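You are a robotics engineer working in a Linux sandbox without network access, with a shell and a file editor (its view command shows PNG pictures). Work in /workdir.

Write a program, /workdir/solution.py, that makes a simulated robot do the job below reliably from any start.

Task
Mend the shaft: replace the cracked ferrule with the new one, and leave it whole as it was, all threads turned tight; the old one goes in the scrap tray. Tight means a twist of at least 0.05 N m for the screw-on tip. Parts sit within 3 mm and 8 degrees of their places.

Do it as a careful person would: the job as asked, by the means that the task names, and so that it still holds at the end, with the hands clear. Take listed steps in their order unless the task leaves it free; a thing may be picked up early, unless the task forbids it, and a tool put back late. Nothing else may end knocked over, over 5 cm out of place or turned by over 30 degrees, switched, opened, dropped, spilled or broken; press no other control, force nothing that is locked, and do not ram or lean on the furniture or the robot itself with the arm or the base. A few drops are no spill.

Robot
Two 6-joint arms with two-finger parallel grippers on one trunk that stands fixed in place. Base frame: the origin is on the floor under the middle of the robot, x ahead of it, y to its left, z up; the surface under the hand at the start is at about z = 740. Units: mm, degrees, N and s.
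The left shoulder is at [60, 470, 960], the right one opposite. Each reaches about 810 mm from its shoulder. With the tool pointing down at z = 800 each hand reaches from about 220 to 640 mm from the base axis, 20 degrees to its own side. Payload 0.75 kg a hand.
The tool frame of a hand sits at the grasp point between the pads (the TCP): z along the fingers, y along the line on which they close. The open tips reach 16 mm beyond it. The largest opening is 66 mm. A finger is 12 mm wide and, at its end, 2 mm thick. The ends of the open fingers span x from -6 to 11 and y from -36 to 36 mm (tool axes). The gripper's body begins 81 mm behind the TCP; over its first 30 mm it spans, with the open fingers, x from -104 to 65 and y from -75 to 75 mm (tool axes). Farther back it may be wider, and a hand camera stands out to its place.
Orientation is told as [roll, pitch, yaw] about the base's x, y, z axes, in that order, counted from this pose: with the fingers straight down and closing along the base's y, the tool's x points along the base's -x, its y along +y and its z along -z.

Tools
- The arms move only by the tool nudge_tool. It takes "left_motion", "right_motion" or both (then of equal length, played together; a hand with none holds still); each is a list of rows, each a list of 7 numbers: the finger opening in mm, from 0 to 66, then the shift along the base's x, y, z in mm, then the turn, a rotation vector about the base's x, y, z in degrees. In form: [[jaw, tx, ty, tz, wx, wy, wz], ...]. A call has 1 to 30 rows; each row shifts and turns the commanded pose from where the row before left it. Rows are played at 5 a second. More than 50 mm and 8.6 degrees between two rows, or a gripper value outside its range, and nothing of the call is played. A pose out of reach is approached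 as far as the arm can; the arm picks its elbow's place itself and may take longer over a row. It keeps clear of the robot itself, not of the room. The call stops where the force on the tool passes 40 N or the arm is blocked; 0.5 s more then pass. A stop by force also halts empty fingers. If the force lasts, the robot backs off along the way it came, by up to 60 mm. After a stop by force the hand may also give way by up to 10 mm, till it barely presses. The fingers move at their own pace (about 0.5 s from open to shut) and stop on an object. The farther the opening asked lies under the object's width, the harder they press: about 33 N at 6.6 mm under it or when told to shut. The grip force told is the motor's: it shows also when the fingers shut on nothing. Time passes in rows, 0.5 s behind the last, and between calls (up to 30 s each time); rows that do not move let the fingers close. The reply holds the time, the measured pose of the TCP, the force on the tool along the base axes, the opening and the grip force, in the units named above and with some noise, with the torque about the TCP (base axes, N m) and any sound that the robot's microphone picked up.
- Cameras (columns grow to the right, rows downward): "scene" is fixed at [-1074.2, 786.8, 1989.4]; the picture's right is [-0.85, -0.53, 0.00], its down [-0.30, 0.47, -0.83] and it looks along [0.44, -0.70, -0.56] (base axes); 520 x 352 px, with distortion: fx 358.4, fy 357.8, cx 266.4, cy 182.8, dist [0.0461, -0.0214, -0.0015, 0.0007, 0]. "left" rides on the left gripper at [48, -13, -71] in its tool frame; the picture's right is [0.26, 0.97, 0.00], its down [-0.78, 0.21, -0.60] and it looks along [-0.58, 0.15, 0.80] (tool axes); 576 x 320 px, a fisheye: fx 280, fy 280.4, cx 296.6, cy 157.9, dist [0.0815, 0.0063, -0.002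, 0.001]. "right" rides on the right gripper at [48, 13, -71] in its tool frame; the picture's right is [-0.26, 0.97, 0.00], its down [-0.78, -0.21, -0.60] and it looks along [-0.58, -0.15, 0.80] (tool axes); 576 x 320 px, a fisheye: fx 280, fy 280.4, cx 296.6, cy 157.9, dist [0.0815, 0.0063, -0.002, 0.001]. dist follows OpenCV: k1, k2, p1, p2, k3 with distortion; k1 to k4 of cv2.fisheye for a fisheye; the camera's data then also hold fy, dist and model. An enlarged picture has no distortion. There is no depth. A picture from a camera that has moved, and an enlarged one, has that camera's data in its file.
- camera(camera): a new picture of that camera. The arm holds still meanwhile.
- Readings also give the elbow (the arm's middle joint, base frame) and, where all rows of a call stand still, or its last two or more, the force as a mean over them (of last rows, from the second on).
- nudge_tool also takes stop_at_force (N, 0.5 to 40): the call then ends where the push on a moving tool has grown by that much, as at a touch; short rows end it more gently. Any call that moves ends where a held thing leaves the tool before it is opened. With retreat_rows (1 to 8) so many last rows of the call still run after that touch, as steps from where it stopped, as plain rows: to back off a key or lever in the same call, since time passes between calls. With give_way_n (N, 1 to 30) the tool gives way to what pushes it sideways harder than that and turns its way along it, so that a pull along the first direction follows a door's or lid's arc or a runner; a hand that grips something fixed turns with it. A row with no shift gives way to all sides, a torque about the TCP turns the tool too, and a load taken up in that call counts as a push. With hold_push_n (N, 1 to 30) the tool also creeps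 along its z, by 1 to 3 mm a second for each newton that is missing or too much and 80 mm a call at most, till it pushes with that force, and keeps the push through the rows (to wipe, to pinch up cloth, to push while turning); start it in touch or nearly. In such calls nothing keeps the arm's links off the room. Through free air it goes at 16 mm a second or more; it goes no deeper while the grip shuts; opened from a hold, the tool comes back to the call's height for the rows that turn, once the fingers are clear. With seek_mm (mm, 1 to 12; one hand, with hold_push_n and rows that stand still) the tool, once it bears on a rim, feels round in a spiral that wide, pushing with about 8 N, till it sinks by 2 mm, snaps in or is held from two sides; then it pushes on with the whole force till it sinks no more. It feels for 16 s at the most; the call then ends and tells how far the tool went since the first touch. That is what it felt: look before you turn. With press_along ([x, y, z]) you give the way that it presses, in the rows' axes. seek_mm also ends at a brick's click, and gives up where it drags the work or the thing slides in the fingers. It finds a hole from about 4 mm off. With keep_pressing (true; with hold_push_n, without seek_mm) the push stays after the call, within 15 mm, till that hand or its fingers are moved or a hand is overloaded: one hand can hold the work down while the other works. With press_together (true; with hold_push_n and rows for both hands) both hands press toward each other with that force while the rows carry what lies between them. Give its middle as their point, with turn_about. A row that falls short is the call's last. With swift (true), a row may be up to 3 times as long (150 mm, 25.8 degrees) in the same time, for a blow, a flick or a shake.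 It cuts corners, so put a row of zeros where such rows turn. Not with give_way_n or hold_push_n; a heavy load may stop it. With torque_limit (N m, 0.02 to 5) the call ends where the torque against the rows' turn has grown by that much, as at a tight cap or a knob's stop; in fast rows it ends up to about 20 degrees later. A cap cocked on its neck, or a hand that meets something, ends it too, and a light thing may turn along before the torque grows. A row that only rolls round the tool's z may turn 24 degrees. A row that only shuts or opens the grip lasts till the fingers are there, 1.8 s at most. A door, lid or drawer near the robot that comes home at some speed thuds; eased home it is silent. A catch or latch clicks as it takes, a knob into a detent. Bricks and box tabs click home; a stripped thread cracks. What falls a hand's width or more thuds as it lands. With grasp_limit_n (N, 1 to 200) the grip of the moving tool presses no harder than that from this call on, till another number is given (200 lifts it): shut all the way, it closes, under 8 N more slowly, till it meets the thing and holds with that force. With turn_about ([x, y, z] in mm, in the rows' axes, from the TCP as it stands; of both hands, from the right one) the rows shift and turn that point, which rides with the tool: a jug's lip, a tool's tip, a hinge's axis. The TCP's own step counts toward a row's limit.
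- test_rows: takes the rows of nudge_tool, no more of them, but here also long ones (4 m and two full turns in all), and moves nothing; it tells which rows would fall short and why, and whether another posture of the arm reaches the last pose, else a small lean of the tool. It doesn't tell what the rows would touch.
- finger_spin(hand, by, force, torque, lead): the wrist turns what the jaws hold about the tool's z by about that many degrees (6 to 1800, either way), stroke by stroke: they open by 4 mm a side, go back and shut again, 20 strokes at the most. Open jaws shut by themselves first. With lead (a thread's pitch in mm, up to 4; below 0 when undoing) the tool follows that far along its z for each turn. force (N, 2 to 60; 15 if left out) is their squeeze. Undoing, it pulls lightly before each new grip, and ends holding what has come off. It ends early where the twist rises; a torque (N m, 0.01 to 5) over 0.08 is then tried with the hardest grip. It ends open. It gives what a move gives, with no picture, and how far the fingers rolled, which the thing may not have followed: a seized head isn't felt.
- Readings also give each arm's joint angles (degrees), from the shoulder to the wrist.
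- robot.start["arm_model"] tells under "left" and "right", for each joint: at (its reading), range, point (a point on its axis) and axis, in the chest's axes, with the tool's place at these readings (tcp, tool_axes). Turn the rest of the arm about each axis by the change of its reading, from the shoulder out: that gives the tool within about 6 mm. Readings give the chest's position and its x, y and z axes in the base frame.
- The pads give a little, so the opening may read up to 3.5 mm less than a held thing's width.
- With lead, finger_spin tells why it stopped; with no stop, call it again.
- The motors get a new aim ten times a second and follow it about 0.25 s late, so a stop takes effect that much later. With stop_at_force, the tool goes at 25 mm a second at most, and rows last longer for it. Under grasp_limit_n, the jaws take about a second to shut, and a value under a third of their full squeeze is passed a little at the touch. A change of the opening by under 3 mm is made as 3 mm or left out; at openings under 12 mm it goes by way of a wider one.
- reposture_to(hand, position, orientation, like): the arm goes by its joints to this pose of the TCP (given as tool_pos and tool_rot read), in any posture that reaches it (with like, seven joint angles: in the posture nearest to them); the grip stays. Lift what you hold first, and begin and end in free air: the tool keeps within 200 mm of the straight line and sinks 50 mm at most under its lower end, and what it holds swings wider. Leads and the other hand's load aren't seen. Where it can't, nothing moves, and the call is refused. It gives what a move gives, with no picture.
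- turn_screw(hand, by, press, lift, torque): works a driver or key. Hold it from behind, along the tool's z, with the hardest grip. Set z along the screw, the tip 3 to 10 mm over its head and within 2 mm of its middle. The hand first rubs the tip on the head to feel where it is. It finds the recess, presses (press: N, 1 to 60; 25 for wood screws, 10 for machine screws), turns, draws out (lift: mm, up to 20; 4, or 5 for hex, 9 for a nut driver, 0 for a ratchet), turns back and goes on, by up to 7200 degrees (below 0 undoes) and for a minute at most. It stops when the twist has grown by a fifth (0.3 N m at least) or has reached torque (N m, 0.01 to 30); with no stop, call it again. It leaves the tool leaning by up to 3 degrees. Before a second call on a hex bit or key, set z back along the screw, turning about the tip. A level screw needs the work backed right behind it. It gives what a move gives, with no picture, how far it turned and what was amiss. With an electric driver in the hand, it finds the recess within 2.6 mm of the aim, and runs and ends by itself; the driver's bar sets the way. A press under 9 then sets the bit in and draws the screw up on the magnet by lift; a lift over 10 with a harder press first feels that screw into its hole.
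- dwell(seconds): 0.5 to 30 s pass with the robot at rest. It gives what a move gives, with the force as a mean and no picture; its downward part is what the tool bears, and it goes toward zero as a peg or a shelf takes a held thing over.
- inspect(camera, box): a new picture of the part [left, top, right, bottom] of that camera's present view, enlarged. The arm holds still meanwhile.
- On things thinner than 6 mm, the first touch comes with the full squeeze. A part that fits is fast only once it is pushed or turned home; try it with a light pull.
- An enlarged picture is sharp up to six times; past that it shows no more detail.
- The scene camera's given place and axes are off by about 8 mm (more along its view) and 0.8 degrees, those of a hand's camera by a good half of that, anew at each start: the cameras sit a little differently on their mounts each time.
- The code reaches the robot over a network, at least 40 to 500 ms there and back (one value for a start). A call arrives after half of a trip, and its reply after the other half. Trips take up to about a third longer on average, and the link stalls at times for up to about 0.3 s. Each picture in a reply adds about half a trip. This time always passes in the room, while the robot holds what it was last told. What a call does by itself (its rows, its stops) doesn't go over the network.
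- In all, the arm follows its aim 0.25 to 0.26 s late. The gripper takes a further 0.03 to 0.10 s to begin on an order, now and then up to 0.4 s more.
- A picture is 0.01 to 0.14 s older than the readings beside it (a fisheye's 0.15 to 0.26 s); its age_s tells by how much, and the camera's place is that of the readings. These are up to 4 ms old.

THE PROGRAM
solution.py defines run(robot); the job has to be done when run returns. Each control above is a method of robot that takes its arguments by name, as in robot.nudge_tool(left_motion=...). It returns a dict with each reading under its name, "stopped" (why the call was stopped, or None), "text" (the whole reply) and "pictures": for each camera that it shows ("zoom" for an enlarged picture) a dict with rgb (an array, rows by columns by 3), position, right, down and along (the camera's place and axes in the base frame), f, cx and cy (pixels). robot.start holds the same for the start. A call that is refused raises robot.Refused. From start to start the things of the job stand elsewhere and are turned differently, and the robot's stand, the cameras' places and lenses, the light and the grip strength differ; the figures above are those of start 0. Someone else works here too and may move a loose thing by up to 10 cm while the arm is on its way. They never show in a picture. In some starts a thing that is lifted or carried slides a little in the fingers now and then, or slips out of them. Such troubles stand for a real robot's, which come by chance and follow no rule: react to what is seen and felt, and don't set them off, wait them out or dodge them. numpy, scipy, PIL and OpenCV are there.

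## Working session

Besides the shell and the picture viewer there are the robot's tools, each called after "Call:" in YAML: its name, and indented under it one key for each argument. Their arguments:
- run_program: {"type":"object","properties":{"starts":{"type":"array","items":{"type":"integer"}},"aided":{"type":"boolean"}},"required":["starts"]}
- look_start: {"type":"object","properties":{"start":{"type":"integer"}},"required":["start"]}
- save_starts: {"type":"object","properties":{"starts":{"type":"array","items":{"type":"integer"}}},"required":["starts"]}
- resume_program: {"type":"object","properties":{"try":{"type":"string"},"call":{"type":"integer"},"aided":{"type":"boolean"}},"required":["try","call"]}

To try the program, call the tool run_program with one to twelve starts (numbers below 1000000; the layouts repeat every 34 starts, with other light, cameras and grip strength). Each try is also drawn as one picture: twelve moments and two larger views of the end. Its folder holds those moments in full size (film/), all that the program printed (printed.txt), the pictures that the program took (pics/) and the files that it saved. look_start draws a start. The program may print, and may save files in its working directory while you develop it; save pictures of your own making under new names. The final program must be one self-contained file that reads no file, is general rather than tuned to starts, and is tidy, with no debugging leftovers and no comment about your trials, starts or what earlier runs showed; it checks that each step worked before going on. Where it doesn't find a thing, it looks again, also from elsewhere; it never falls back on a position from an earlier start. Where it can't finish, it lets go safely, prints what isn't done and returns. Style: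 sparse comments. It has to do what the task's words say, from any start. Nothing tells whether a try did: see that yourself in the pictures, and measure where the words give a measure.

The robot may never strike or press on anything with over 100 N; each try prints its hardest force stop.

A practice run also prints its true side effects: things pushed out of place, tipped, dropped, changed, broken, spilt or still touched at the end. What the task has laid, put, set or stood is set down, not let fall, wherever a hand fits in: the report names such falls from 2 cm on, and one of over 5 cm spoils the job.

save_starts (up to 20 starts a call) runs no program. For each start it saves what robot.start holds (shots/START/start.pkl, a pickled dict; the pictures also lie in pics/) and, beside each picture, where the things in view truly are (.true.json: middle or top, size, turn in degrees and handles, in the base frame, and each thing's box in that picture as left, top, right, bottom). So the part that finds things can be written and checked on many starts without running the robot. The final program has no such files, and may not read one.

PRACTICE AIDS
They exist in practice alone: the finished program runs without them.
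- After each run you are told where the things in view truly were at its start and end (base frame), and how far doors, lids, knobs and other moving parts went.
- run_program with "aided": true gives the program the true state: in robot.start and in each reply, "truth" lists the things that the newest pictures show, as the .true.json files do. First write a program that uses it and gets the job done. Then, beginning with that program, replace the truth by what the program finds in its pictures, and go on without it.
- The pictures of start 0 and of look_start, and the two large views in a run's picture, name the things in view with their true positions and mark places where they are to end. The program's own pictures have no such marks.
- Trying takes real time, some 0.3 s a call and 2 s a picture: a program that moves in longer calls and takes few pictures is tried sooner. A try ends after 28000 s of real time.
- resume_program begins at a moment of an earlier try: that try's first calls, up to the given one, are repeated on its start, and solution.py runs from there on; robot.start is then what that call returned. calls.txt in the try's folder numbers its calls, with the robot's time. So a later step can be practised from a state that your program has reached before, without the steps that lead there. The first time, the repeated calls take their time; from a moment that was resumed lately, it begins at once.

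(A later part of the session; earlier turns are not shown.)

Call:
run_program:
  starts: [137,138,139,140,141,144,145,146,147,148,149,150]

```text
start 137: the program ran to its end; ended at 677 s after 429 calls; force stops 0; side effects: none; picture: runs/042_start137/film.png
truly, at the start (base frame, mm): new ferrule middle [336.0, 122.0, 759.0], turned -77.0 degrees; brass collar middle [428.0, 55.0, 844.0], turned -90.0 degrees; screw-on tip middle [428.0, 55.0, 854.0], turned -90.0 degrees; cracked ferrule middle [428.0, 55.0, 830.0], turned -90.0 degrees; scrap top [412.0, -65.0, 744.0], turned 5.0 degrees; tip parts board middle [316.0, 186.0, 747.0], turned -64.0 degrees; scrap tray middle [412.0, -65.0, 752.0], turned 5.0 degrees; green tip tin middle [388.0, 450.0, 749.0], turned -90.0 degrees
truly, at the end (base frame, mm): new ferrule middle [428.0, 54.0, 830.0], turned -137.0 degrees; brass collar middle [428.0, 55.0, 844.0], turned -90.0 degrees; screw-on tip middle [428.0, 55.0, 854.0], turned -10.0 degrees; cracked ferrule middle [413.0, -67.0, 754.0], turned -106.0 degrees; scrap top [412.0, -65.0, 744.0], turned 5.0 degrees; green tip tin middle [388.0, 450.0, 749.0], turned -90.0 degrees; card box right front ear middle [311.0, 552.0, 741.0], turned to -0.0 degrees (shut 90.0, open 0.0); card box right side middle [402.0, 552.0, 741.0], turned to 0.0 degrees (shut 90.0, open 0.0); card box right back ear middle [489.0, 552.0, 741.0], turned to 0.0 degrees (shut 90.0, open 0.0); card box front wall middle [313.0, 660.0, 741.0], turned to -0.0 degrees (shut 90.0, open 0.0); card box wall top middle [288.0, 660.0, 741.0], turned to -0.0 degrees (shut 90.0, open 0.0); card box inner wall middle [264.0, 660.0, 741.0], turned to 0.0 degrees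 (shut 90.0, open 0.0); tip parts board middle [316.0, 186.0, 747.0], turned -64.0 degrees; card box middle [402.0, 660.0, 741.0], turned -90.0 degrees; card box back wall middle [490.0, 660.0, 741.0], turned to -0.0 degrees (shut 90.0, open 0.0); card box right lid wing middle [575.0, 562.0, 741.0], turned to 0.0 degrees (shut 90.0, open 0.0)
truly, parts that move: card box right lid wing turns from 90 (shut) to 0 (open) degrees: 0 at the start, 0 to 0 on the way, 0 at the end; card box right back ear turns from 90 (shut) to 0 (open) degrees: 0 at the start, 0 to 0 on the way, 0 at the end; card box right side turns from 90 (shut) to 0 (open) degrees: 0 at the start, 0 to 0 on the way, 0 at the end; card box lid turns from 90 (shut) to 0 (open) degrees: -0 at the start, -0 to -0 on the way, -0 at the end; card box lid flap turns from 90 (shut) to 0 (open) degrees: 0 at the start, 0 to 0 on the way, 0 at the end; card box right front ear turns from 90 (shut) to 0 (open) degrees: -0 at the start, -0 to -0 on the way, -0 at the end; card box back wall turns from 90 (shut) to 0 (open) degrees: -0 at the start, -0 to -0 on the way, -0 at the end; card box front wall turns from 90 (shut) to 0 (open) degrees: -0 at the start, -0 to -0 on the way, -0 at the end
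The shaft is mended and the cracked ferrule is in the scrap tray.
calls 429 sim 677.3 cpu 21

start 138: the program ran to its end; ended at 608 s after 416 calls; force stops 0; side effects: none; picture: runs/042_start138/film.png
truly, at the start (base frame, mm): new ferrule middle [455.0, 48.0, 750.0], turned -82.0 degrees; brass collar middle [378.0, -45.0, 844.0], turned -90.0 degrees; screw-on tip middle [378.0, -45.0, 854.0], turned -90.0 degrees; cracked ferrule middle [378.0, -45.0, 830.0], turned -90.0 degrees; scrap top [328.0, -203.0, 744.0], turned -116.0 degrees; tip parts board middle [261.0, 88.0, 747.0], turned -73.0 degrees; ferrule leaflet middle [610.0, -53.0, 873.0], turned -83.0 degrees; scrap tray middle [328.0, -203.0, 752.0], turned -116.0 degrees; green tip tin middle [338.0, 350.0, 749.0], turned -90.0 degrees
truly, at the end (base frame, mm): new ferrule middle [378.0, -45.0, 830.0], turned -111.0 degrees; brass collar middle [379.0, -45.0, 844.0], turned -106.0 degrees; screw-on tip middle [378.0, -45.0, 854.0], turned 114.0 degrees; cracked ferrule middle [329.0, -205.0, 754.0], turned 15.0 degrees; scrap top [328.0, -203.0, 744.0], turned -116.0 degrees; card box right front ear middle [261.0, 452.0, 741.0], turned to -0.0 degrees (shut 90.0, open 0.0); green tip tin middle [338.0, 350.0, 749.0], turned -90.0 degrees; card box right side middle [351.0, 452.0, 741.0], turned to 0.0 degrees (shut 90.0, open 0.0); card box front wall middle [263.0, 560.0, 741.0], turned to -0.0 degrees (shut 90.0, open 0.0); card box wall top middle [238.0, 560.0, 741.0], turned to -0.0 degrees (shut 90.0, open 0.0); card box inner wall middle [214.0, 560.0, 741.0], turned to 0.0 degrees (shut 90.0, open 0.0); card box middle [352.0, 560.0, 741.0], turned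 -90.0 degrees; card box right back ear middle [439.0, 452.0, 741.0], turned to 0.0 degrees (shut 90.0, open 0.0); card box back wall middle [440.0, 560.0, 741.0], turned to -0.0 degrees (shut 90.0, open 0.0); scrap tray middle [328.0, -203.0, 752.0], turned -116.0 degrees; card box right lid wing middle [525.0, 462.0, 741.0], turned to 0.0 degrees (shut 90.0, open 0.0)
truly, parts that move: card box right side turns from 90 (shut) to 0 (open) degrees: 0 at the start, 0 to 0 on the way, 0 at the end; card box right front ear turns from 90 (shut) to 0 (open) degrees: -0 at the start, -0 to -0 on the way, -0 at the end; card box right back ear turns from 90 (shut) to 0 (open) degrees: 0 at the start, 0 to 0 on the way, 0 at the end; card box front wall turns from 90 (shut) to 0 (open) degrees: -0 at the start, -0 to -0 on the way, -0 at the end; card box wall top turns from 90 (shut) to 0 (open) degrees: -0 at the start, -0 to -0 on the way, -0 at the end; card box inner wall turns from 90 (shut) to 0 (open) degrees: 0 at the start, 0 to 0 on the way, 0 at the end; card box back wall turns from 90 (shut) to 0 (open) degrees: -0 at the start, -0 to -0 on the way, -0 at the end; card box right lid wing turns from 90 (shut) to 0 (open) degrees: 0 at the start, 0 to 0 on the way, 0 at the end
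The shaft is mended and the cracked ferrule is in the scrap tray.
calls 416 sim 608.2 cpu 20

start 139: the program ran to its end; ended at 942 s after 538 calls; force stops 0; side effects: none; picture: runs/042_start139/film.png
truly, at the start (base frame, mm): new ferrule middle [479.0, 174.0, 759.0], turned 56.0 degrees; cracked ferrule middle [428.0, 5.0, 830.0], turned -90.0 degrees; scrap top [342.0, -86.0, 744.0], turned -87.0 degrees; scrap tray middle [342.0, -86.0, 752.0], turned -87.0 degrees; tip parts board middle [497.0, 112.0, 747.0], turned -128.0 degrees; green tip tin middle [388.0, 400.0, 749.0], turned -90.0 degrees
truly, at the end (base frame, mm): new ferrule middle [428.0, 5.0, 830.0], turned 38.0 degrees; brass collar middle [428.0, 4.0, 844.0], turned -79.0 degrees; screw-on tip middle [428.0, 5.0, 854.0], turned 15.0 degrees; cracked ferrule middle [344.0, -93.0, 754.0], turned -109.0 degrees; scrap top [342.0, -86.0, 744.0], turned -87.0 degrees; green tip tin middle [388.0, 400.0, 749.0], turned -90.0 degrees; card box right front ear middle [311.0, 502.0, 741.0], turned to -0.0 degrees (shut 90.0, open 0.0); card box right side middle [402.0, 502.0, 741.0], turned to 0.0 degrees (shut 90.0, open 0.0); card box front wall middle [313.0, 610.0, 741.0], turned to -0.0 degrees (shut 90.0, open 0.0); card box wall top middle [288.0, 610.0, 741.0], turned to -0.0 degrees (shut 90.0, open 0.0); card box inner wall middle [264.0, 610.0, 741.0], turned to 0.0 degrees (shut 90.0, open 0.0); card box right back ear middle [489.0, 502.0, 741.0], turned to 0.0 degrees (shut 90.0, open 0.0); card box middle [402.0, 610.0, 741.0], turned -90.0 degrees; card box back wall middle [490.0, 610.0, 741.0], turned to -0.0 degrees (shut 90.0, open 0.0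); card box left front ear middle [311.0, 718.0, 741.0], turned to -0.0 degrees (shut 90.0, open 0.0); card box right lid wing middle [575.0, 512.0, 741.0], turned to 0.0 degrees (shut 90.0, open 0.0)
truly, parts that move: card box right front ear turns from 90 (shut) to 0 (open) degrees: -0 at the start, -0 to -0 on the way, -0 at the end; card box right side turns from 90 (shut) to 0 (open) degrees: 0 at the start, 0 to 0 on the way, 0 at the end; card box right back ear turns from 90 (shut) to 0 (open) degrees: 0 at the start, 0 to 0 on the way, 0 at the end; card box right lid wing turns from 90 (shut) to 0 (open) degrees: 0 at the start, 0 to 0 on the way, 0 at the end; card box lid turns from 90 (shut) to 0 (open) degrees: -0 at the start, -0 to -0 on the way, -0 at the end; card box lid flap turns from 90 (shut) to 0 (open) degrees: 0 at the start, 0 to 0 on the way, 0 at the end; card box back wall turns from 90 (shut) to 0 (open) degrees: -0 at the start, -0 to -0 on the way, -0 at the end; card box front wall turns from 90 (shut) to 0 (open) degrees: -0 at the start, -0 to -0 on the way, -0 at the end
The shaft is mended and the cracked ferrule is in the scrap tray.
calls 538 sim 941.6 cpu 24

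start 140: the program ran to its end; ended at 626 s after 414 calls; force stops 0; side effects: none; picture: runs/042_start140/film.png
truly, at the start (base frame, mm): new ferrule middle [297.0, 28.0, 750.0], turned 16.0 degrees; brass collar middle [378.0, 5.0, 844.0], turned -90.0 degrees; screw-on tip middle [378.0, 5.0, 854.0], turned -90.0 degrees; cracked ferrule middle [378.0, 5.0, 830.0], turned -90.0 degrees; scrap top [345.0, -117.0, 744.0], turned -84.0 degrees; scrap tray middle [345.0, -117.0, 752.0], turned -84.0 degrees; tip parts board middle [306.0, 140.0, 747.0], turned -77.0 degrees; ferrule leaflet middle [587.0, 81.0, 873.0], turned -77.0 degrees; green tip tin middle [338.0, 400.0, 749.0], turned -90.0 degrees
truly, at the end (base frame, mm): new ferrule middle [378.0, 5.0, 830.0], turned 15.0 degrees; brass collar middle [378.0, 5.0, 844.0], turned -109.0 degrees; screw-on tip middle [378.0, 5.0, 854.0], turned 87.0 degrees; cracked ferrule middle [348.0, -122.0, 754.0], turned -105.0 degrees; scrap top [345.0, -117.0, 744.0], turned -84.0 degrees; green tip tin middle [338.0, 400.0, 749.0], turned -90.0 degrees; card box right side middle [352.0, 502.0, 741.0], turned to 0.0 degrees (shut 90.0, open 0.0); card box right front ear middle [261.0, 502.0, 741.0], turned to -0.0 degrees (shut 90.0, open 0.0); card box right back ear middle [439.0, 502.0, 741.0], turned to 0.0 degrees (shut 90.0, open 0.0); card box middle [352.0, 610.0, 741.0], turned -90.0 degrees; card box front wall middle [263.0, 610.0, 741.0], turned to -0.0 degrees (shut 90.0, open 0.0); card box wall top middle [238.0, 610.0, 741.0], turned to -0.0 degrees (shut 90.0, open 0.0); card box inner wall middle [214.0, 610.0, 741.0], turned to 0.0 degrees (shut 90.0, open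 0.0); card box back wall middle [440.0, 610.0, 741.0], turned to -0.0 degrees (shut 90.0, open 0.0); card box right lid wing middle [525.0, 512.0, 741.0], turned to 0.0 degrees (shut 90.0, open 0.0); card box lid middle [523.0, 610.0, 741.0], turned to -0.0 degrees (shut 90.0, open 0.0)
truly, parts that move: card box right side turns from 90 (shut) to 0 (open) degrees: 0 at the start, 0 to 0 on the way, 0 at the end; card box right front ear turns from 90 (shut) to 0 (open) degrees: -0 at the start, -0 to -0 on the way, -0 at the end; card box right back ear turns from 90 (shut) to 0 (open) degrees: 0 at the start, 0 to 0 on the way, 0 at the end; card box right lid wing turns from 90 (shut) to 0 (open) degrees: 0 at the start, 0 to 0 on the way, 0 at the end; card box front wall turns from 90 (shut) to 0 (open) degrees: -0 at the start, -0 to -0 on the way, -0 at the end; card box wall top turns from 90 (shut) to 0 (open) degrees: -0 at the start, -0 to -0 on the way, -0 at the end; card box inner wall turns from 90 (shut) to 0 (open) degrees: 0 at the start, 0 to 0 on the way, 0 at the end; card box back wall turns from 90 (shut) to 0 (open) degrees: -0 at the start, -0 to -0 on the way, -0 at the end
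The shaft is mended and the cracked ferrule is in the scrap tray.
calls 414 sim 625.7 cpu 20

start 141: the program ran to its end; ended at 728 s after 428 calls; force stops 0; side effects: none; picture: runs/042_start141/film.png
truly, at the start (base frame, mm): new ferrule middle [367.0, 18.0, 750.0], turned 20.0 degrees; brass collar middle [428.0, 55.0, 844.0], turned -90.0 degrees; screw-on tip middle [428.0, 55.0, 854.0], turned -90.0 degrees; cracked ferrule middle [428.0, 55.0, 830.0], turned -90.0 degrees; scrap top [322.0, -84.0, 744.0], turned -64.0 degrees; tip parts board middle [303.0, 197.0, 747.0], turned -104.0 degrees; scrap tray middle [322.0, -84.0, 752.0], turned -64.0 degrees; ferrule leaflet middle [673.0, 125.0, 873.0], turned -74.0 degrees; green tip tin middle [388.0, 450.0, 749.0], turned -90.0 degrees
truly, at the end (base frame, mm): new ferrule middle [428.0, 55.0, 830.0], turned 4.0 degrees; brass collar middle [428.0, 55.0, 844.0], turned -97.0 degrees; screw-on tip middle [428.0, 55.0, 854.0], turned -14.0 degrees; cracked ferrule middle [325.0, -87.0, 754.0], turned -120.0 degrees; scrap top [322.0, -84.0, 744.0], turned -64.0 degrees; green tip tin middle [388.0, 450.0, 749.0], turned -90.0 degrees; card box right front ear middle [311.0, 552.0, 741.0], turned to -0.0 degrees (shut 90.0, open 0.0); tip parts board middle [303.0, 197.0, 747.0], turned -104.0 degrees; card box right side middle [401.0, 552.0, 741.0], turned to 0.0 degrees (shut 90.0, open 0.0); card box inner wall middle [264.0, 660.0, 741.0], turned to 0.0 degrees (shut 90.0, open 0.0); card box wall top middle [288.0, 660.0, 741.0], turned to -0.0 degrees (shut 90.0, open 0.0); card box front wall middle [313.0, 660.0, 741.0], turned to -0.0 degrees (shut 90.0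, open 0.0); card box right back ear middle [489.0, 552.0, 741.0], turned to 0.0 degrees (shut 90.0, open 0.0); card box middle [401.0, 660.0, 741.0], turned -90.0 degrees
truly, parts that move: card box right side turns from 90 (shut) to 0 (open) degrees: 0 at the start, 0 to 0 on the way, 0 at the end; card box right back ear turns from 90 (shut) to 0 (open) degrees: 0 at the start, 0 to 0 on the way, 0 at the end; card box right lid wing turns from 90 (shut) to 0 (open) degrees: 0 at the start, 0 to 0 on the way, 0 at the end; card box right front ear turns from 90 (shut) to 0 (open) degrees: -0 at the start, -0 to -0 on the way, -0 at the end; card box inner wall turns from 90 (shut) to 0 (open) degrees: 0 at the start, 0 to 0 on the way, 0 at the end; card box wall top turns from 90 (shut) to 0 (open) degrees: -0 at the start, -0 to -0 on the way, -0 at the end; card box front wall turns from 90 (shut) to 0 (open) degrees: -0 at the start, -0 to -0 on the way, -0 at the end
The shaft is mended and the cracked ferrule is in the scrap tray.
calls 428 sim 727.6 cpu 21

start 144: the program ran to its end; ended at 699 s after 431 calls; force stops 0; side effects: none; picture: runs/042_start144/film.png
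truly, at the start (base frame, mm): new ferrule middle [429.0, 61.0, 759.0], turned -36.0 degrees; brass collar middle [428.0, -145.0, 844.0], turned -90.0 degrees; screw-on tip middle [428.0, -145.0, 854.0], turned -90.0 degrees; cracked ferrule middle [428.0, -145.0, 830.0], turned -90.0 degrees; scrap top [312.0, -167.0, 744.0], turned -110.0 degrees; tip parts board middle [378.0, 17.0, 747.0], turned -83.0 degrees; scrap tray middle [312.0, -167.0, 752.0], turned -110.0 degrees; green tip tin middle [388.0, 250.0, 749.0], turned -90.0 degrees; ferrule leaflet middle [615.0, -63.0, 873.0], turned -82.0 degrees
truly, at the end (base frame, mm): new ferrule middle [428.0, -145.0, 830.0], turned 13.0 degrees; brass collar middle [428.0, -145.0, 844.0], turned -91.0 degrees; screw-on tip middle [428.0, -145.0, 854.0], turned 114.0 degrees; cracked ferrule middle [313.0, -169.0, 754.0], turned 15.0 degrees; scrap top [312.0, -167.0, 744.0], turned -110.0 degrees; card box wall top middle [288.0, 460.0, 741.0], turned to -0.0 degrees (shut 90.0, open 0.0); card box inner wall middle [264.0, 460.0, 741.0], turned to 0.0 degrees (shut 90.0, open 0.0); card box front wall middle [313.0, 460.0, 741.0], turned to -0.0 degrees (shut 90.0, open 0.0); card box right front ear middle [311.0, 352.0, 741.0], turned to -0.0 degrees (shut 90.0, open 0.0); card box middle [401.0, 460.0, 741.0], turned -90.0 degrees; card box right side middle [401.0, 352.0, 741.0], turned to 0.0 degrees (shut 90.0, open 0.0); card box left front ear middle [311.0, 568.0, 741.0], turned to -0.0 degrees (shut 90.0, open 0.0); card box left side middle [402.0, 568.0, 741.0], turned to 0.0 degrees (shut 90.0, open 0.0); green tip tin middle [388.0, 250.0, 749.0], turned -90.0 degrees; card box back wall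 middle [490.0, 460.0, 741.0], turned to -0.0 degrees (shut 90.0, open 0.0); card box right back ear middle [489.0, 352.0, 741.0], turned to 0.0 degrees (shut 90.0, open 0.0)
truly, parts that move: card box right front ear turns from 90 (shut) to 0 (open) degrees: -0 at the start, -0 to -0 on the way, -0 at the end; card box right side turns from 90 (shut) to 0 (open) degrees: 0 at the start, 0 to 0 on the way, 0 at the end; card box right back ear turns from 90 (shut) to 0 (open) degrees: 0 at the start, 0 to 0 on the way, 0 at the end; card box front wall turns from 90 (shut) to 0 (open) degrees: -0 at the start, -0 to -0 on the way, -0 at the end; card box wall top turns from 90 (shut) to 0 (open) degrees: -0 at the start, -0 to -0 on the way, -0 at the end; card box inner wall turns from 90 (shut) to 0 (open) degrees: 0 at the start, 0 to 0 on the way, 0 at the end; card box left front ear turns from 90 (shut) to 0 (open) degrees: -0 at the start, -0 to -0 on the way, -0 at the end; card box left side turns from 90 (shut) to 0 (open) degrees: 0 at the start, 0 to 0 on the way, 0 at the end
The shaft is mended and the cracked ferrule is in the scrap tray.
calls 431 sim 698.4 cpu 21

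start 145: the program ran to its end; ended at 667 s after 420 calls; force stops 0; side effects: none; picture: runs/042_start145/film.png
truly, at the start (base frame, mm): new ferrule middle [441.0, -89.0, 750.0], turned 10.0 degrees; brass collar middle [378.0, -95.0, 844.0], turned -90.0 degrees; screw-on tip middle [378.0, -95.0, 854.0], turned -90.0 degrees; cracked ferrule middle [378.0, -95.0, 830.0], turned -90.0 degrees; scrap top [391.0, -253.0, 744.0], turned -105.0 degrees; tip parts board middle [270.0, -24.0, 747.0], turned -119.0 degrees; scrap tray middle [391.0, -253.0, 752.0], turned -105.0 degrees; ferrule leaflet middle [595.0, -114.0, 873.0], turned -96.0 degrees; green tip tin middle [338.0, 300.0, 749.0], turned -90.0 degrees; tip press leaflet middle [698.0, -603.0, 1253.0], turned -90.0 degrees
truly, at the end (base frame, mm): new ferrule middle [378.0, -95.0, 830.0], turned -79.0 degrees; brass collar middle [378.0, -95.0, 844.0], turned -91.0 degrees; screw-on tip middle [378.0, -95.0, 854.0], turned 125.0 degrees; cracked ferrule middle [397.0, -253.0, 754.0], turned -150.0 degrees; scrap top [391.0, -253.0, 744.0], turned -105.0 degrees; card box right front ear middle [261.0, 402.0, 741.0], turned to -0.0 degrees (shut 90.0, open 0.0); card box right side middle [351.0, 402.0, 741.0], turned to 0.0 degrees (shut 90.0, open 0.0); card box front wall middle [263.0, 510.0, 741.0], turned to -0.0 degrees (shut 90.0, open 0.0); card box wall top middle [238.0, 510.0, 741.0], turned to -0.0 degrees (shut 90.0, open 0.0); card box inner wall middle [214.0, 510.0, 741.0], turned to 0.0 degrees (shut 90.0, open 0.0); card box middle [352.0, 510.0, 741.0], turned -90.0 degrees; green tip tin middle [338.0, 300.0, 749.0], turned -90.0 degrees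; card box right back ear middle [439.0, 402.0, 741.0], turned to 0.0 degrees (shut 90.0, open 0.0); card box back wall middle [440.0, 510.0, 741.0], turned to -0.0 degrees (shut 90.0, open 0.0); scrap tray middle [391.0, -253.0, 752.0], turned -105.0 degrees; card box left front ear middle [261.0, 618.0, 741.0], turned to -0.0 degrees (shut 90.0, open 0.0)
truly, parts that move: card box right side turns from 90 (shut) to 0 (open) degrees: 0 at the start, 0 to 0 on the way, 0 at the end; card box right front ear turns from 90 (shut) to 0 (open) degrees: -0 at the start, -0 to -0 on the way, -0 at the end; card box right back ear turns from 90 (shut) to 0 (open) degrees: 0 at the start, 0 to 0 on the way, 0 at the end; card box right lid wing turns from 90 (shut) to 0 (open) degrees: 0 at the start, 0 to 0 on the way, 0 at the end; card box front wall turns from 90 (shut) to 0 (open) degrees: -0 at the start, -0 to -0 on the way, -0 at the end; card box wall top turns from 90 (shut) to 0 (open) degrees: -0 at the start, -0 to -0 on the way, -0 at the end; card box inner wall turns from 90 (shut) to 0 (open) degrees: 0 at the start, 0 to 0 on the way, 0 at the end; card box back wall turns from 90 (shut) to 0 (open) degrees: -0 at the start, -0 to -0 on the way, -0 at the end
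The shaft is mended and the cracked ferrule is in the scrap tray.
calls 420 sim 666.8 cpu 21

start 146: the program ran to its end; ended at 761 s after 472 calls; force stops 0; side effects: none; picture: runs/042_start146/film.png
truly, at the start (base frame, mm): new ferrule middle [530.0, 119.0, 750.0], turned 91.0 degrees; scrap top [314.0, -74.0, 744.0], turned -66.0 degrees; scrap tray middle [314.0, -74.0, 752.0], turned -66.0 degrees; tip parts board middle [328.0, 223.0, 747.0], turned -69.0 degrees
truly, at the end (base frame, mm): new ferrule middle [428.0, 55.0, 830.0], turned 134.0 degrees; brass collar middle [428.0, 55.0, 844.0], turned -92.0 degrees; screw-on tip middle [428.0, 55.0, 854.0], turned 115.0 degrees; cracked ferrule middle [317.0, -76.0, 754.0], turned -84.0 degrees; scrap top [314.0, -74.0, 744.0], turned -66.0 degrees; green tip tin middle [388.0, 450.0, 749.0], turned -90.0 degrees; card box right front ear middle [311.0, 552.0, 741.0], turned to -0.0 degrees (shut 90.0, open 0.0); card box right side middle [402.0, 552.0, 741.0], turned to 0.0 degrees (shut 90.0, open 0.0); tip parts board middle [328.0, 223.0, 747.0], turned -69.0 degrees; card box inner wall middle [264.0, 660.0, 741.0], turned to 0.0 degrees (shut 90.0, open 0.0); card box wall top middle [288.0, 660.0, 741.0], turned to -0.0 degrees (shut 90.0, open 0.0); card box front wall middle [313.0, 660.0, 741.0], turned to -0.0 degrees (shut 90.0, open 0.0); card box right back ear middle [489.0, 552.0, 741.0], turned to 0.0 degrees (shut 90.0, open 0.0); card box middle [402.0, 660.0, 741.0], turned -90.0 degrees
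truly, parts that move: card box right back ear turns from 90 (shut) to 0 (open) degrees: 0 at the start, 0 to 0 on the way, 0 at the end; card box right lid wing turns from 90 (shut) to 0 (open) degrees: 0 at the start, 0 to 0 on the way, 0 at the end; card box right side turns from 90 (shut) to 0 (open) degrees: 0 at the start, 0 to 0 on the way, 0 at the end; card box right front ear turns from 90 (shut) to 0 (open) degrees: -0 at the start, -0 to -0 on the way, -0 at the end; card box inner wall turns from 90 (shut) to 0 (open) degrees: 0 at the start, 0 to 0 on the way, 0 at the end; card box wall top turns from 90 (shut) to 0 (open) degrees: -0 at the start, -0 to -0 on the way, -0 at the end; card box front wall turns from 90 (shut) to 0 (open) degrees: -0 at the start, -0 to -0 on the way, -0 at the end
#211 trouble: the new ferrule is no longer where it was
The shaft is mended and the cracked ferrule is in the scrap tray.
calls 472 sim 761.3 cpu 24

start 147: the program ran to its end; ended at 819 s after 455 calls; force stops 0; side effects: none; picture: runs/042_start147/film.png
truly, at the start (base frame, mm): new ferrule middle [397.0, 203.0, 746.0], turned 90.0 degrees; brass collar middle [378.0, -45.0, 844.0], turned -90.0 degrees; screw-on tip middle [378.0, -45.0, 854.0], turned -90.0 degrees; cracked ferrule middle [378.0, -45.0, 830.0], turned -90.0 degrees; scrap top [362.0, -182.0, 744.0], turned 112.0 degrees; scrap tray middle [362.0, -182.0, 752.0], turned 112.0 degrees; tip parts board middle [376.0, 113.0, 747.0], turned -90.0 degrees; green tip tin middle [338.0, 350.0, 749.0], turned -90.0 degrees; ferrule leaflet middle [629.0, -39.0, 873.0], turned -87.0 degrees; card box right side middle [351.0, 452.0, 741.0], turned to 0.0 degrees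 (shut 90.0, open 0.0); card box right front ear middle [261.0, 452.0, 741.0], turned to -0.0 degrees (shut 90.0, open 0.0); card box right back ear middle [439.0, 452.0, 741.0], turned to 0.0 degrees (shut 90.0, open 0.0)
truly, at the end (base frame, mm): new ferrule middle [378.0, -45.0, 830.0], turned 33.0 degrees; brass collar middle [378.0, -45.0, 844.0], turned -91.0 degrees; screw-on tip middle [378.0, -45.0, 854.0], turned 127.0 degrees; cracked ferrule middle [362.0, -185.0, 754.0], turned -119.0 degrees; scrap top [362.0, -182.0, 744.0], turned 112.0 degrees; card box middle [351.0, 560.0, 741.0], turned -90.0 degrees; card box back wall middle [440.0, 560.0, 741.0], turned to -0.0 degrees (shut 90.0, open 0.0); scrap tray middle [362.0, -182.0, 752.0], turned 112.0 degrees
truly, parts that move: card box right side turns from 90 (shut) to 0 (open) degrees: 0 at the start, 0 to 0 on the way, 0 at the end; card box right front ear turns from 90 (shut) to 0 (open) degrees: -0 at the start, -0 to -0 on the way, -0 at the end; card box right back ear turns from 90 (shut) to 0 (open) degrees: 0 at the start, 0 to 0 on the way, 0 at the end; card box front wall turns from 90 (shut) to 0 (open) degrees: -0 at the start, -0 to -0 on the way, -0 at the end; card box wall top turns from 90 (shut) to 0 (open) degrees: -0 at the start, -0 to -0 on the way, -0 at the end; card box inner wall turns from 90 (shut) to 0 (open) degrees: 0 at the start, 0 to 0 on the way, 0 at the end; card box back wall turns from 90 (shut) to 0 (open) degrees: -0 at the start, -0 to -0 on the way, -0 at the end; card box right lid wing turns from 90 (shut) to 0 (open) degrees: 0 at the start, 0 to 0 on the way, 0 at the end
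The shaft is mended and the cracked ferrule is in the scrap tray.
calls 455 sim 818.5 cpu 34

start 148: the program ran to its end; ended at 765 s after 517 calls; force stops 0; side effects: none; picture: runs/042_start148/film.png
truly, at the start (base frame, mm): new ferrule middle [451.0, 127.0, 750.0], turned -81.0 degrees; brass collar middle [378.0, 55.0, 844.0], turned -90.0 degrees; screw-on tip middle [378.0, 55.0, 854.0], turned -90.0 degrees; cracked ferrule middle [378.0, 55.0, 830.0], turned -90.0 degrees; scrap top [366.0, -100.0, 744.0], turned -70.0 degrees; scrap tray middle [366.0, -100.0, 752.0], turned -70.0 degrees; tip parts board middle [335.0, 190.0, 747.0], turned -64.0 degrees; ferrule leaflet middle [651.0, 35.0, 873.0], turned -86.0 degrees; green tip tin middle [338.0, 450.0, 749.0], turned -90.0 degrees
truly, at the end (base frame, mm): new ferrule middle [378.0, 55.0, 830.0], turned -66.0 degrees; brass collar middle [378.0, 55.0, 844.0], turned -180.0 degrees; screw-on tip middle [378.0, 55.0, 854.0], turned 117.0 degrees; cracked ferrule middle [372.0, -104.0, 754.0], turned -90.0 degrees; scrap top [366.0, -100.0, 744.0], turned -70.0 degrees; green tip tin middle [338.0, 450.0, 749.0], turned -90.0 degrees; card box right front ear middle [261.0, 552.0, 741.0], turned to -0.0 degrees (shut 90.0, open 0.0); card box right side middle [351.0, 552.0, 741.0], turned to 0.0 degrees (shut 90.0, open 0.0); tip parts board middle [335.0, 190.0, 747.0], turned -64.0 degrees; card box right back ear middle [439.0, 552.0, 741.0], turned to 0.0 degrees (shut 90.0, open 0.0); card box front wall middle [263.0, 660.0, 741.0], turned to -0.0 degrees (shut 90.0, open 0.0); card box wall top middle [238.0, 660.0, 741.0], turned to -0.0 degrees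 (shut 90.0, open 0.0); card box inner wall middle [214.0, 660.0, 741.0], turned to 0.0 degrees (shut 90.0, open 0.0); card box middle [351.0, 660.0, 741.0], turned -90.0 degrees; tip press leaflet middle [698.0, -453.0, 1253.0], turned -90.0 degrees; card box right lid wing middle [525.0, 562.0, 741.0], turned to 0.0 degrees (shut 90.0, open 0.0)
truly, parts that move: card box right front ear turns from 90 (shut) to 0 (open) degrees: -0 at the start, -0 to -0 on the way, -0 at the end; card box right side turns from 90 (shut) to 0 (open) degrees: 0 at the start, 0 to 0 on the way, 0 at the end; card box right back ear turns from 90 (shut) to 0 (open) degrees: 0 at the start, 0 to 0 on the way, 0 at the end; card box right lid wing turns from 90 (shut) to 0 (open) degrees: 0 at the start, 0 to 0 on the way, 0 at the end; card box front wall turns from 90 (shut) to 0 (open) degrees: -0 at the start, -0 to -0 on the way, -0 at the end; card box wall top turns from 90 (shut) to 0 (open) degrees: -0 at the start, -0 to -0 on the way, -0 at the end; card box inner wall turns from 90 (shut) to 0 (open) degrees: 0 at the start, 0 to 0 on the way, 0 at the end
#234 trouble: the collar is no longer where it was
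#315 trouble: the collar does not go onto the shaft
The shaft is mended and the cracked ferrule is in the scrap tray.
calls 517 sim 764.8 cpu 26

start 149: the program ran to its end; ended at 872 s after 452 calls; force stops 0; side effects: none; picture: runs/042_start149/film.png
truly, at the start (base frame, mm): brass collar middle [428.0, 55.0, 844.0], turned -90.0 degrees; screw-on tip middle [428.0, 55.0, 854.0], turned -90.0 degrees; cracked ferrule middle [428.0, 55.0, 830.0], turned -90.0 degrees; scrap top [332.0, -86.0, 744.0], turned -62.0 degrees; tip parts board middle [412.0, 233.0, 747.0], turned -121.0 degrees; scrap tray middle [332.0, -86.0, 752.0], turned -62.0 degrees; ferrule leaflet middle [623.0, 182.0, 873.0], turned -88.0 degrees; green tip tin middle [388.0, 450.0, 749.0], turned -90.0 degrees
truly, at the end (base frame, mm): new ferrule middle [428.0, 55.0, 830.0], turned 54.0 degrees; brass collar middle [428.0, 55.0, 844.0], turned -91.0 degrees; screw-on tip middle [428.0, 55.0, 854.0], turned 99.0 degrees; cracked ferrule middle [335.0, -91.0, 754.0], turned -105.0 degrees; scrap top [332.0, -86.0, 744.0], turned -62.0 degrees; card box right front ear middle [311.0, 552.0, 741.0], turned to -0.0 degrees (shut 90.0, open 0.0); card box right side middle [401.0, 552.0, 741.0], turned to 0.0 degrees (shut 90.0, open 0.0); tip parts board middle [412.0, 233.0, 747.0], turned -121.0 degrees; card box right back ear middle [489.0, 552.0, 741.0], turned to 0.0 degrees (shut 90.0, open 0.0); card box wall top middle [288.0, 660.0, 741.0], turned to -0.0 degrees (shut 90.0, open 0.0); card box front wall middle [313.0, 660.0, 741.0], turned to -0.0 degrees (shut 90.0, open 0.0); card box inner wall middle [264.0, 660.0, 741.0], turned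 to 0.0 degrees (shut 90.0, open 0.0); card box middle [401.0, 660.0, 741.0], turned -90.0 degrees; card box back wall middle [490.0, 660.0, 741.0], turned to -0.0 degrees (shut 90.0, open 0.0); card box right lid wing middle [575.0, 562.0, 741.0], turned to 0.0 degrees (shut 90.0, open 0.0)
truly, parts that move: card box right front ear turns from 90 (shut) to 0 (open) degrees: -0 at the start, -0 to -0 on the way, -0 at the end; card box right side turns from 90 (shut) to 0 (open) degrees: 0 at the start, 0 to 0 on the way, 0 at the end; card box right back ear turns from 90 (shut) to 0 (open) degrees: 0 at the start, 0 to 0 on the way, 0 at the end; card box wall top turns from 90 (shut) to 0 (open) degrees: -0 at the start, -0 to -0 on the way, -0 at the end; card box front wall turns from 90 (shut) to 0 (open) degrees: -0 at the start, -0 to -0 on the way, -0 at the end; card box inner wall turns from 90 (shut) to 0 (open) degrees: 0 at the start, 0 to 0 on the way, 0 at the end; card box back wall turns from 90 (shut) to 0 (open) degrees: -0 at the start, -0 to -0 on the way, -0 at the end; card box right lid wing turns from 90 (shut) to 0 (open) degrees: 0 at the start, 0 to 0 on the way, 0 at the end
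The shaft is mended and the cracked ferrule is in the scrap tray.
calls 452 sim 871.9 cpu 26

start 150: the program ran to its end; ended at 728 s after 422 calls; force stops 0; side effects: none; picture: runs/042_start150/film.png
truly, at the start (base frame, mm): new ferrule middle [308.0, 164.0, 759.0], turned 66.0 degrees; scrap top [345.0, -153.0, 744.0], turned -121.0 degrees; scrap tray middle [345.0, -153.0, 752.0], turned -121.0 degrees; tip parts board middle [315.0, 111.0, 747.0], turned -62.0 degrees; ferrule leaflet middle [600.0, 81.0, 873.0], turned -92.0 degrees; green tip tin middle [388.0, 350.0, 749.0], turned -90.0 degrees
truly, at the end (base frame, mm): new ferrule middle [428.0, -45.0, 830.0], turned 11.0 degrees; brass collar middle [428.0, -45.0, 844.0], turned -92.0 degrees; screw-on tip middle [428.0, -45.0, 854.0], turned 124.0 degrees; cracked ferrule middle [347.0, -153.0, 754.0], turned -166.0 degrees; scrap top [345.0, -153.0, 744.0], turned -121.0 degrees; card box right front ear middle [311.0, 452.0, 741.0], turned to -0.0 degrees (shut 90.0, open 0.0); green tip tin middle [388.0, 350.0, 749.0], turned -90.0 degrees; card box right side middle [401.0, 452.0, 741.0], turned to 0.0 degrees (shut 90.0, open 0.0); card box wall top middle [288.0, 560.0, 741.0], turned to -0.0 degrees (shut 90.0, open 0.0); card box inner wall middle [264.0, 560.0, 741.0], turned to 0.0 degrees (shut 90.0, open 0.0); card box front wall middle [313.0, 560.0, 741.0], turned to -0.0 degrees (shut 90.0, open 0.0); card box middle [402.0, 560.0, 741.0], turned -90.0 degrees; card box right back ear middle [489.0, 452.0, 741.0], turned to 0.0 degrees (shut 90.0, open 0.0); card box left front ear middle [311.0, 668.0, 741.0], turned to -0.0 degrees (shut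 90.0, open 0.0); card box back wall middle [490.0, 560.0, 741.0], turned to -0.0 degrees (shut 90.0, open 0.0); scrap tray middle [345.0, -153.0, 752.0], turned -121.0 degrees
truly, parts that move: card box right front ear turns from 90 (shut) to 0 (open) degrees: -0 at the start, -0 to -0 on the way, -0 at the end; card box right side turns from 90 (shut) to 0 (open) degrees: 0 at the start, 0 to 0 on the way, 0 at the end; card box right back ear turns from 90 (shut) to 0 (open) degrees: 0 at the start, 0 to 0 on the way, 0 at the end; card box wall top turns from 90 (shut) to 0 (open) degrees: -0 at the start, -0 to -0 on the way, -0 at the end; card box inner wall turns from 90 (shut) to 0 (open) degrees: 0 at the start, 0 to 0 on the way, 0 at the end; card box front wall turns from 90 (shut) to 0 (open) degrees: -0 at the start, -0 to -0 on the way, -0 at the end; card box left front ear turns from 90 (shut) to 0 (open) degrees: -0 at the start, -0 to -0 on the way, -0 at the end; card box back wall turns from 90 (shut) to 0 (open) degrees: -0 at the start, -0 to -0 on the way, -0 at the end
The shaft is mended and the cracked ferrule is in the scrap tray.
calls 422 sim 727.9 cpu 23
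```

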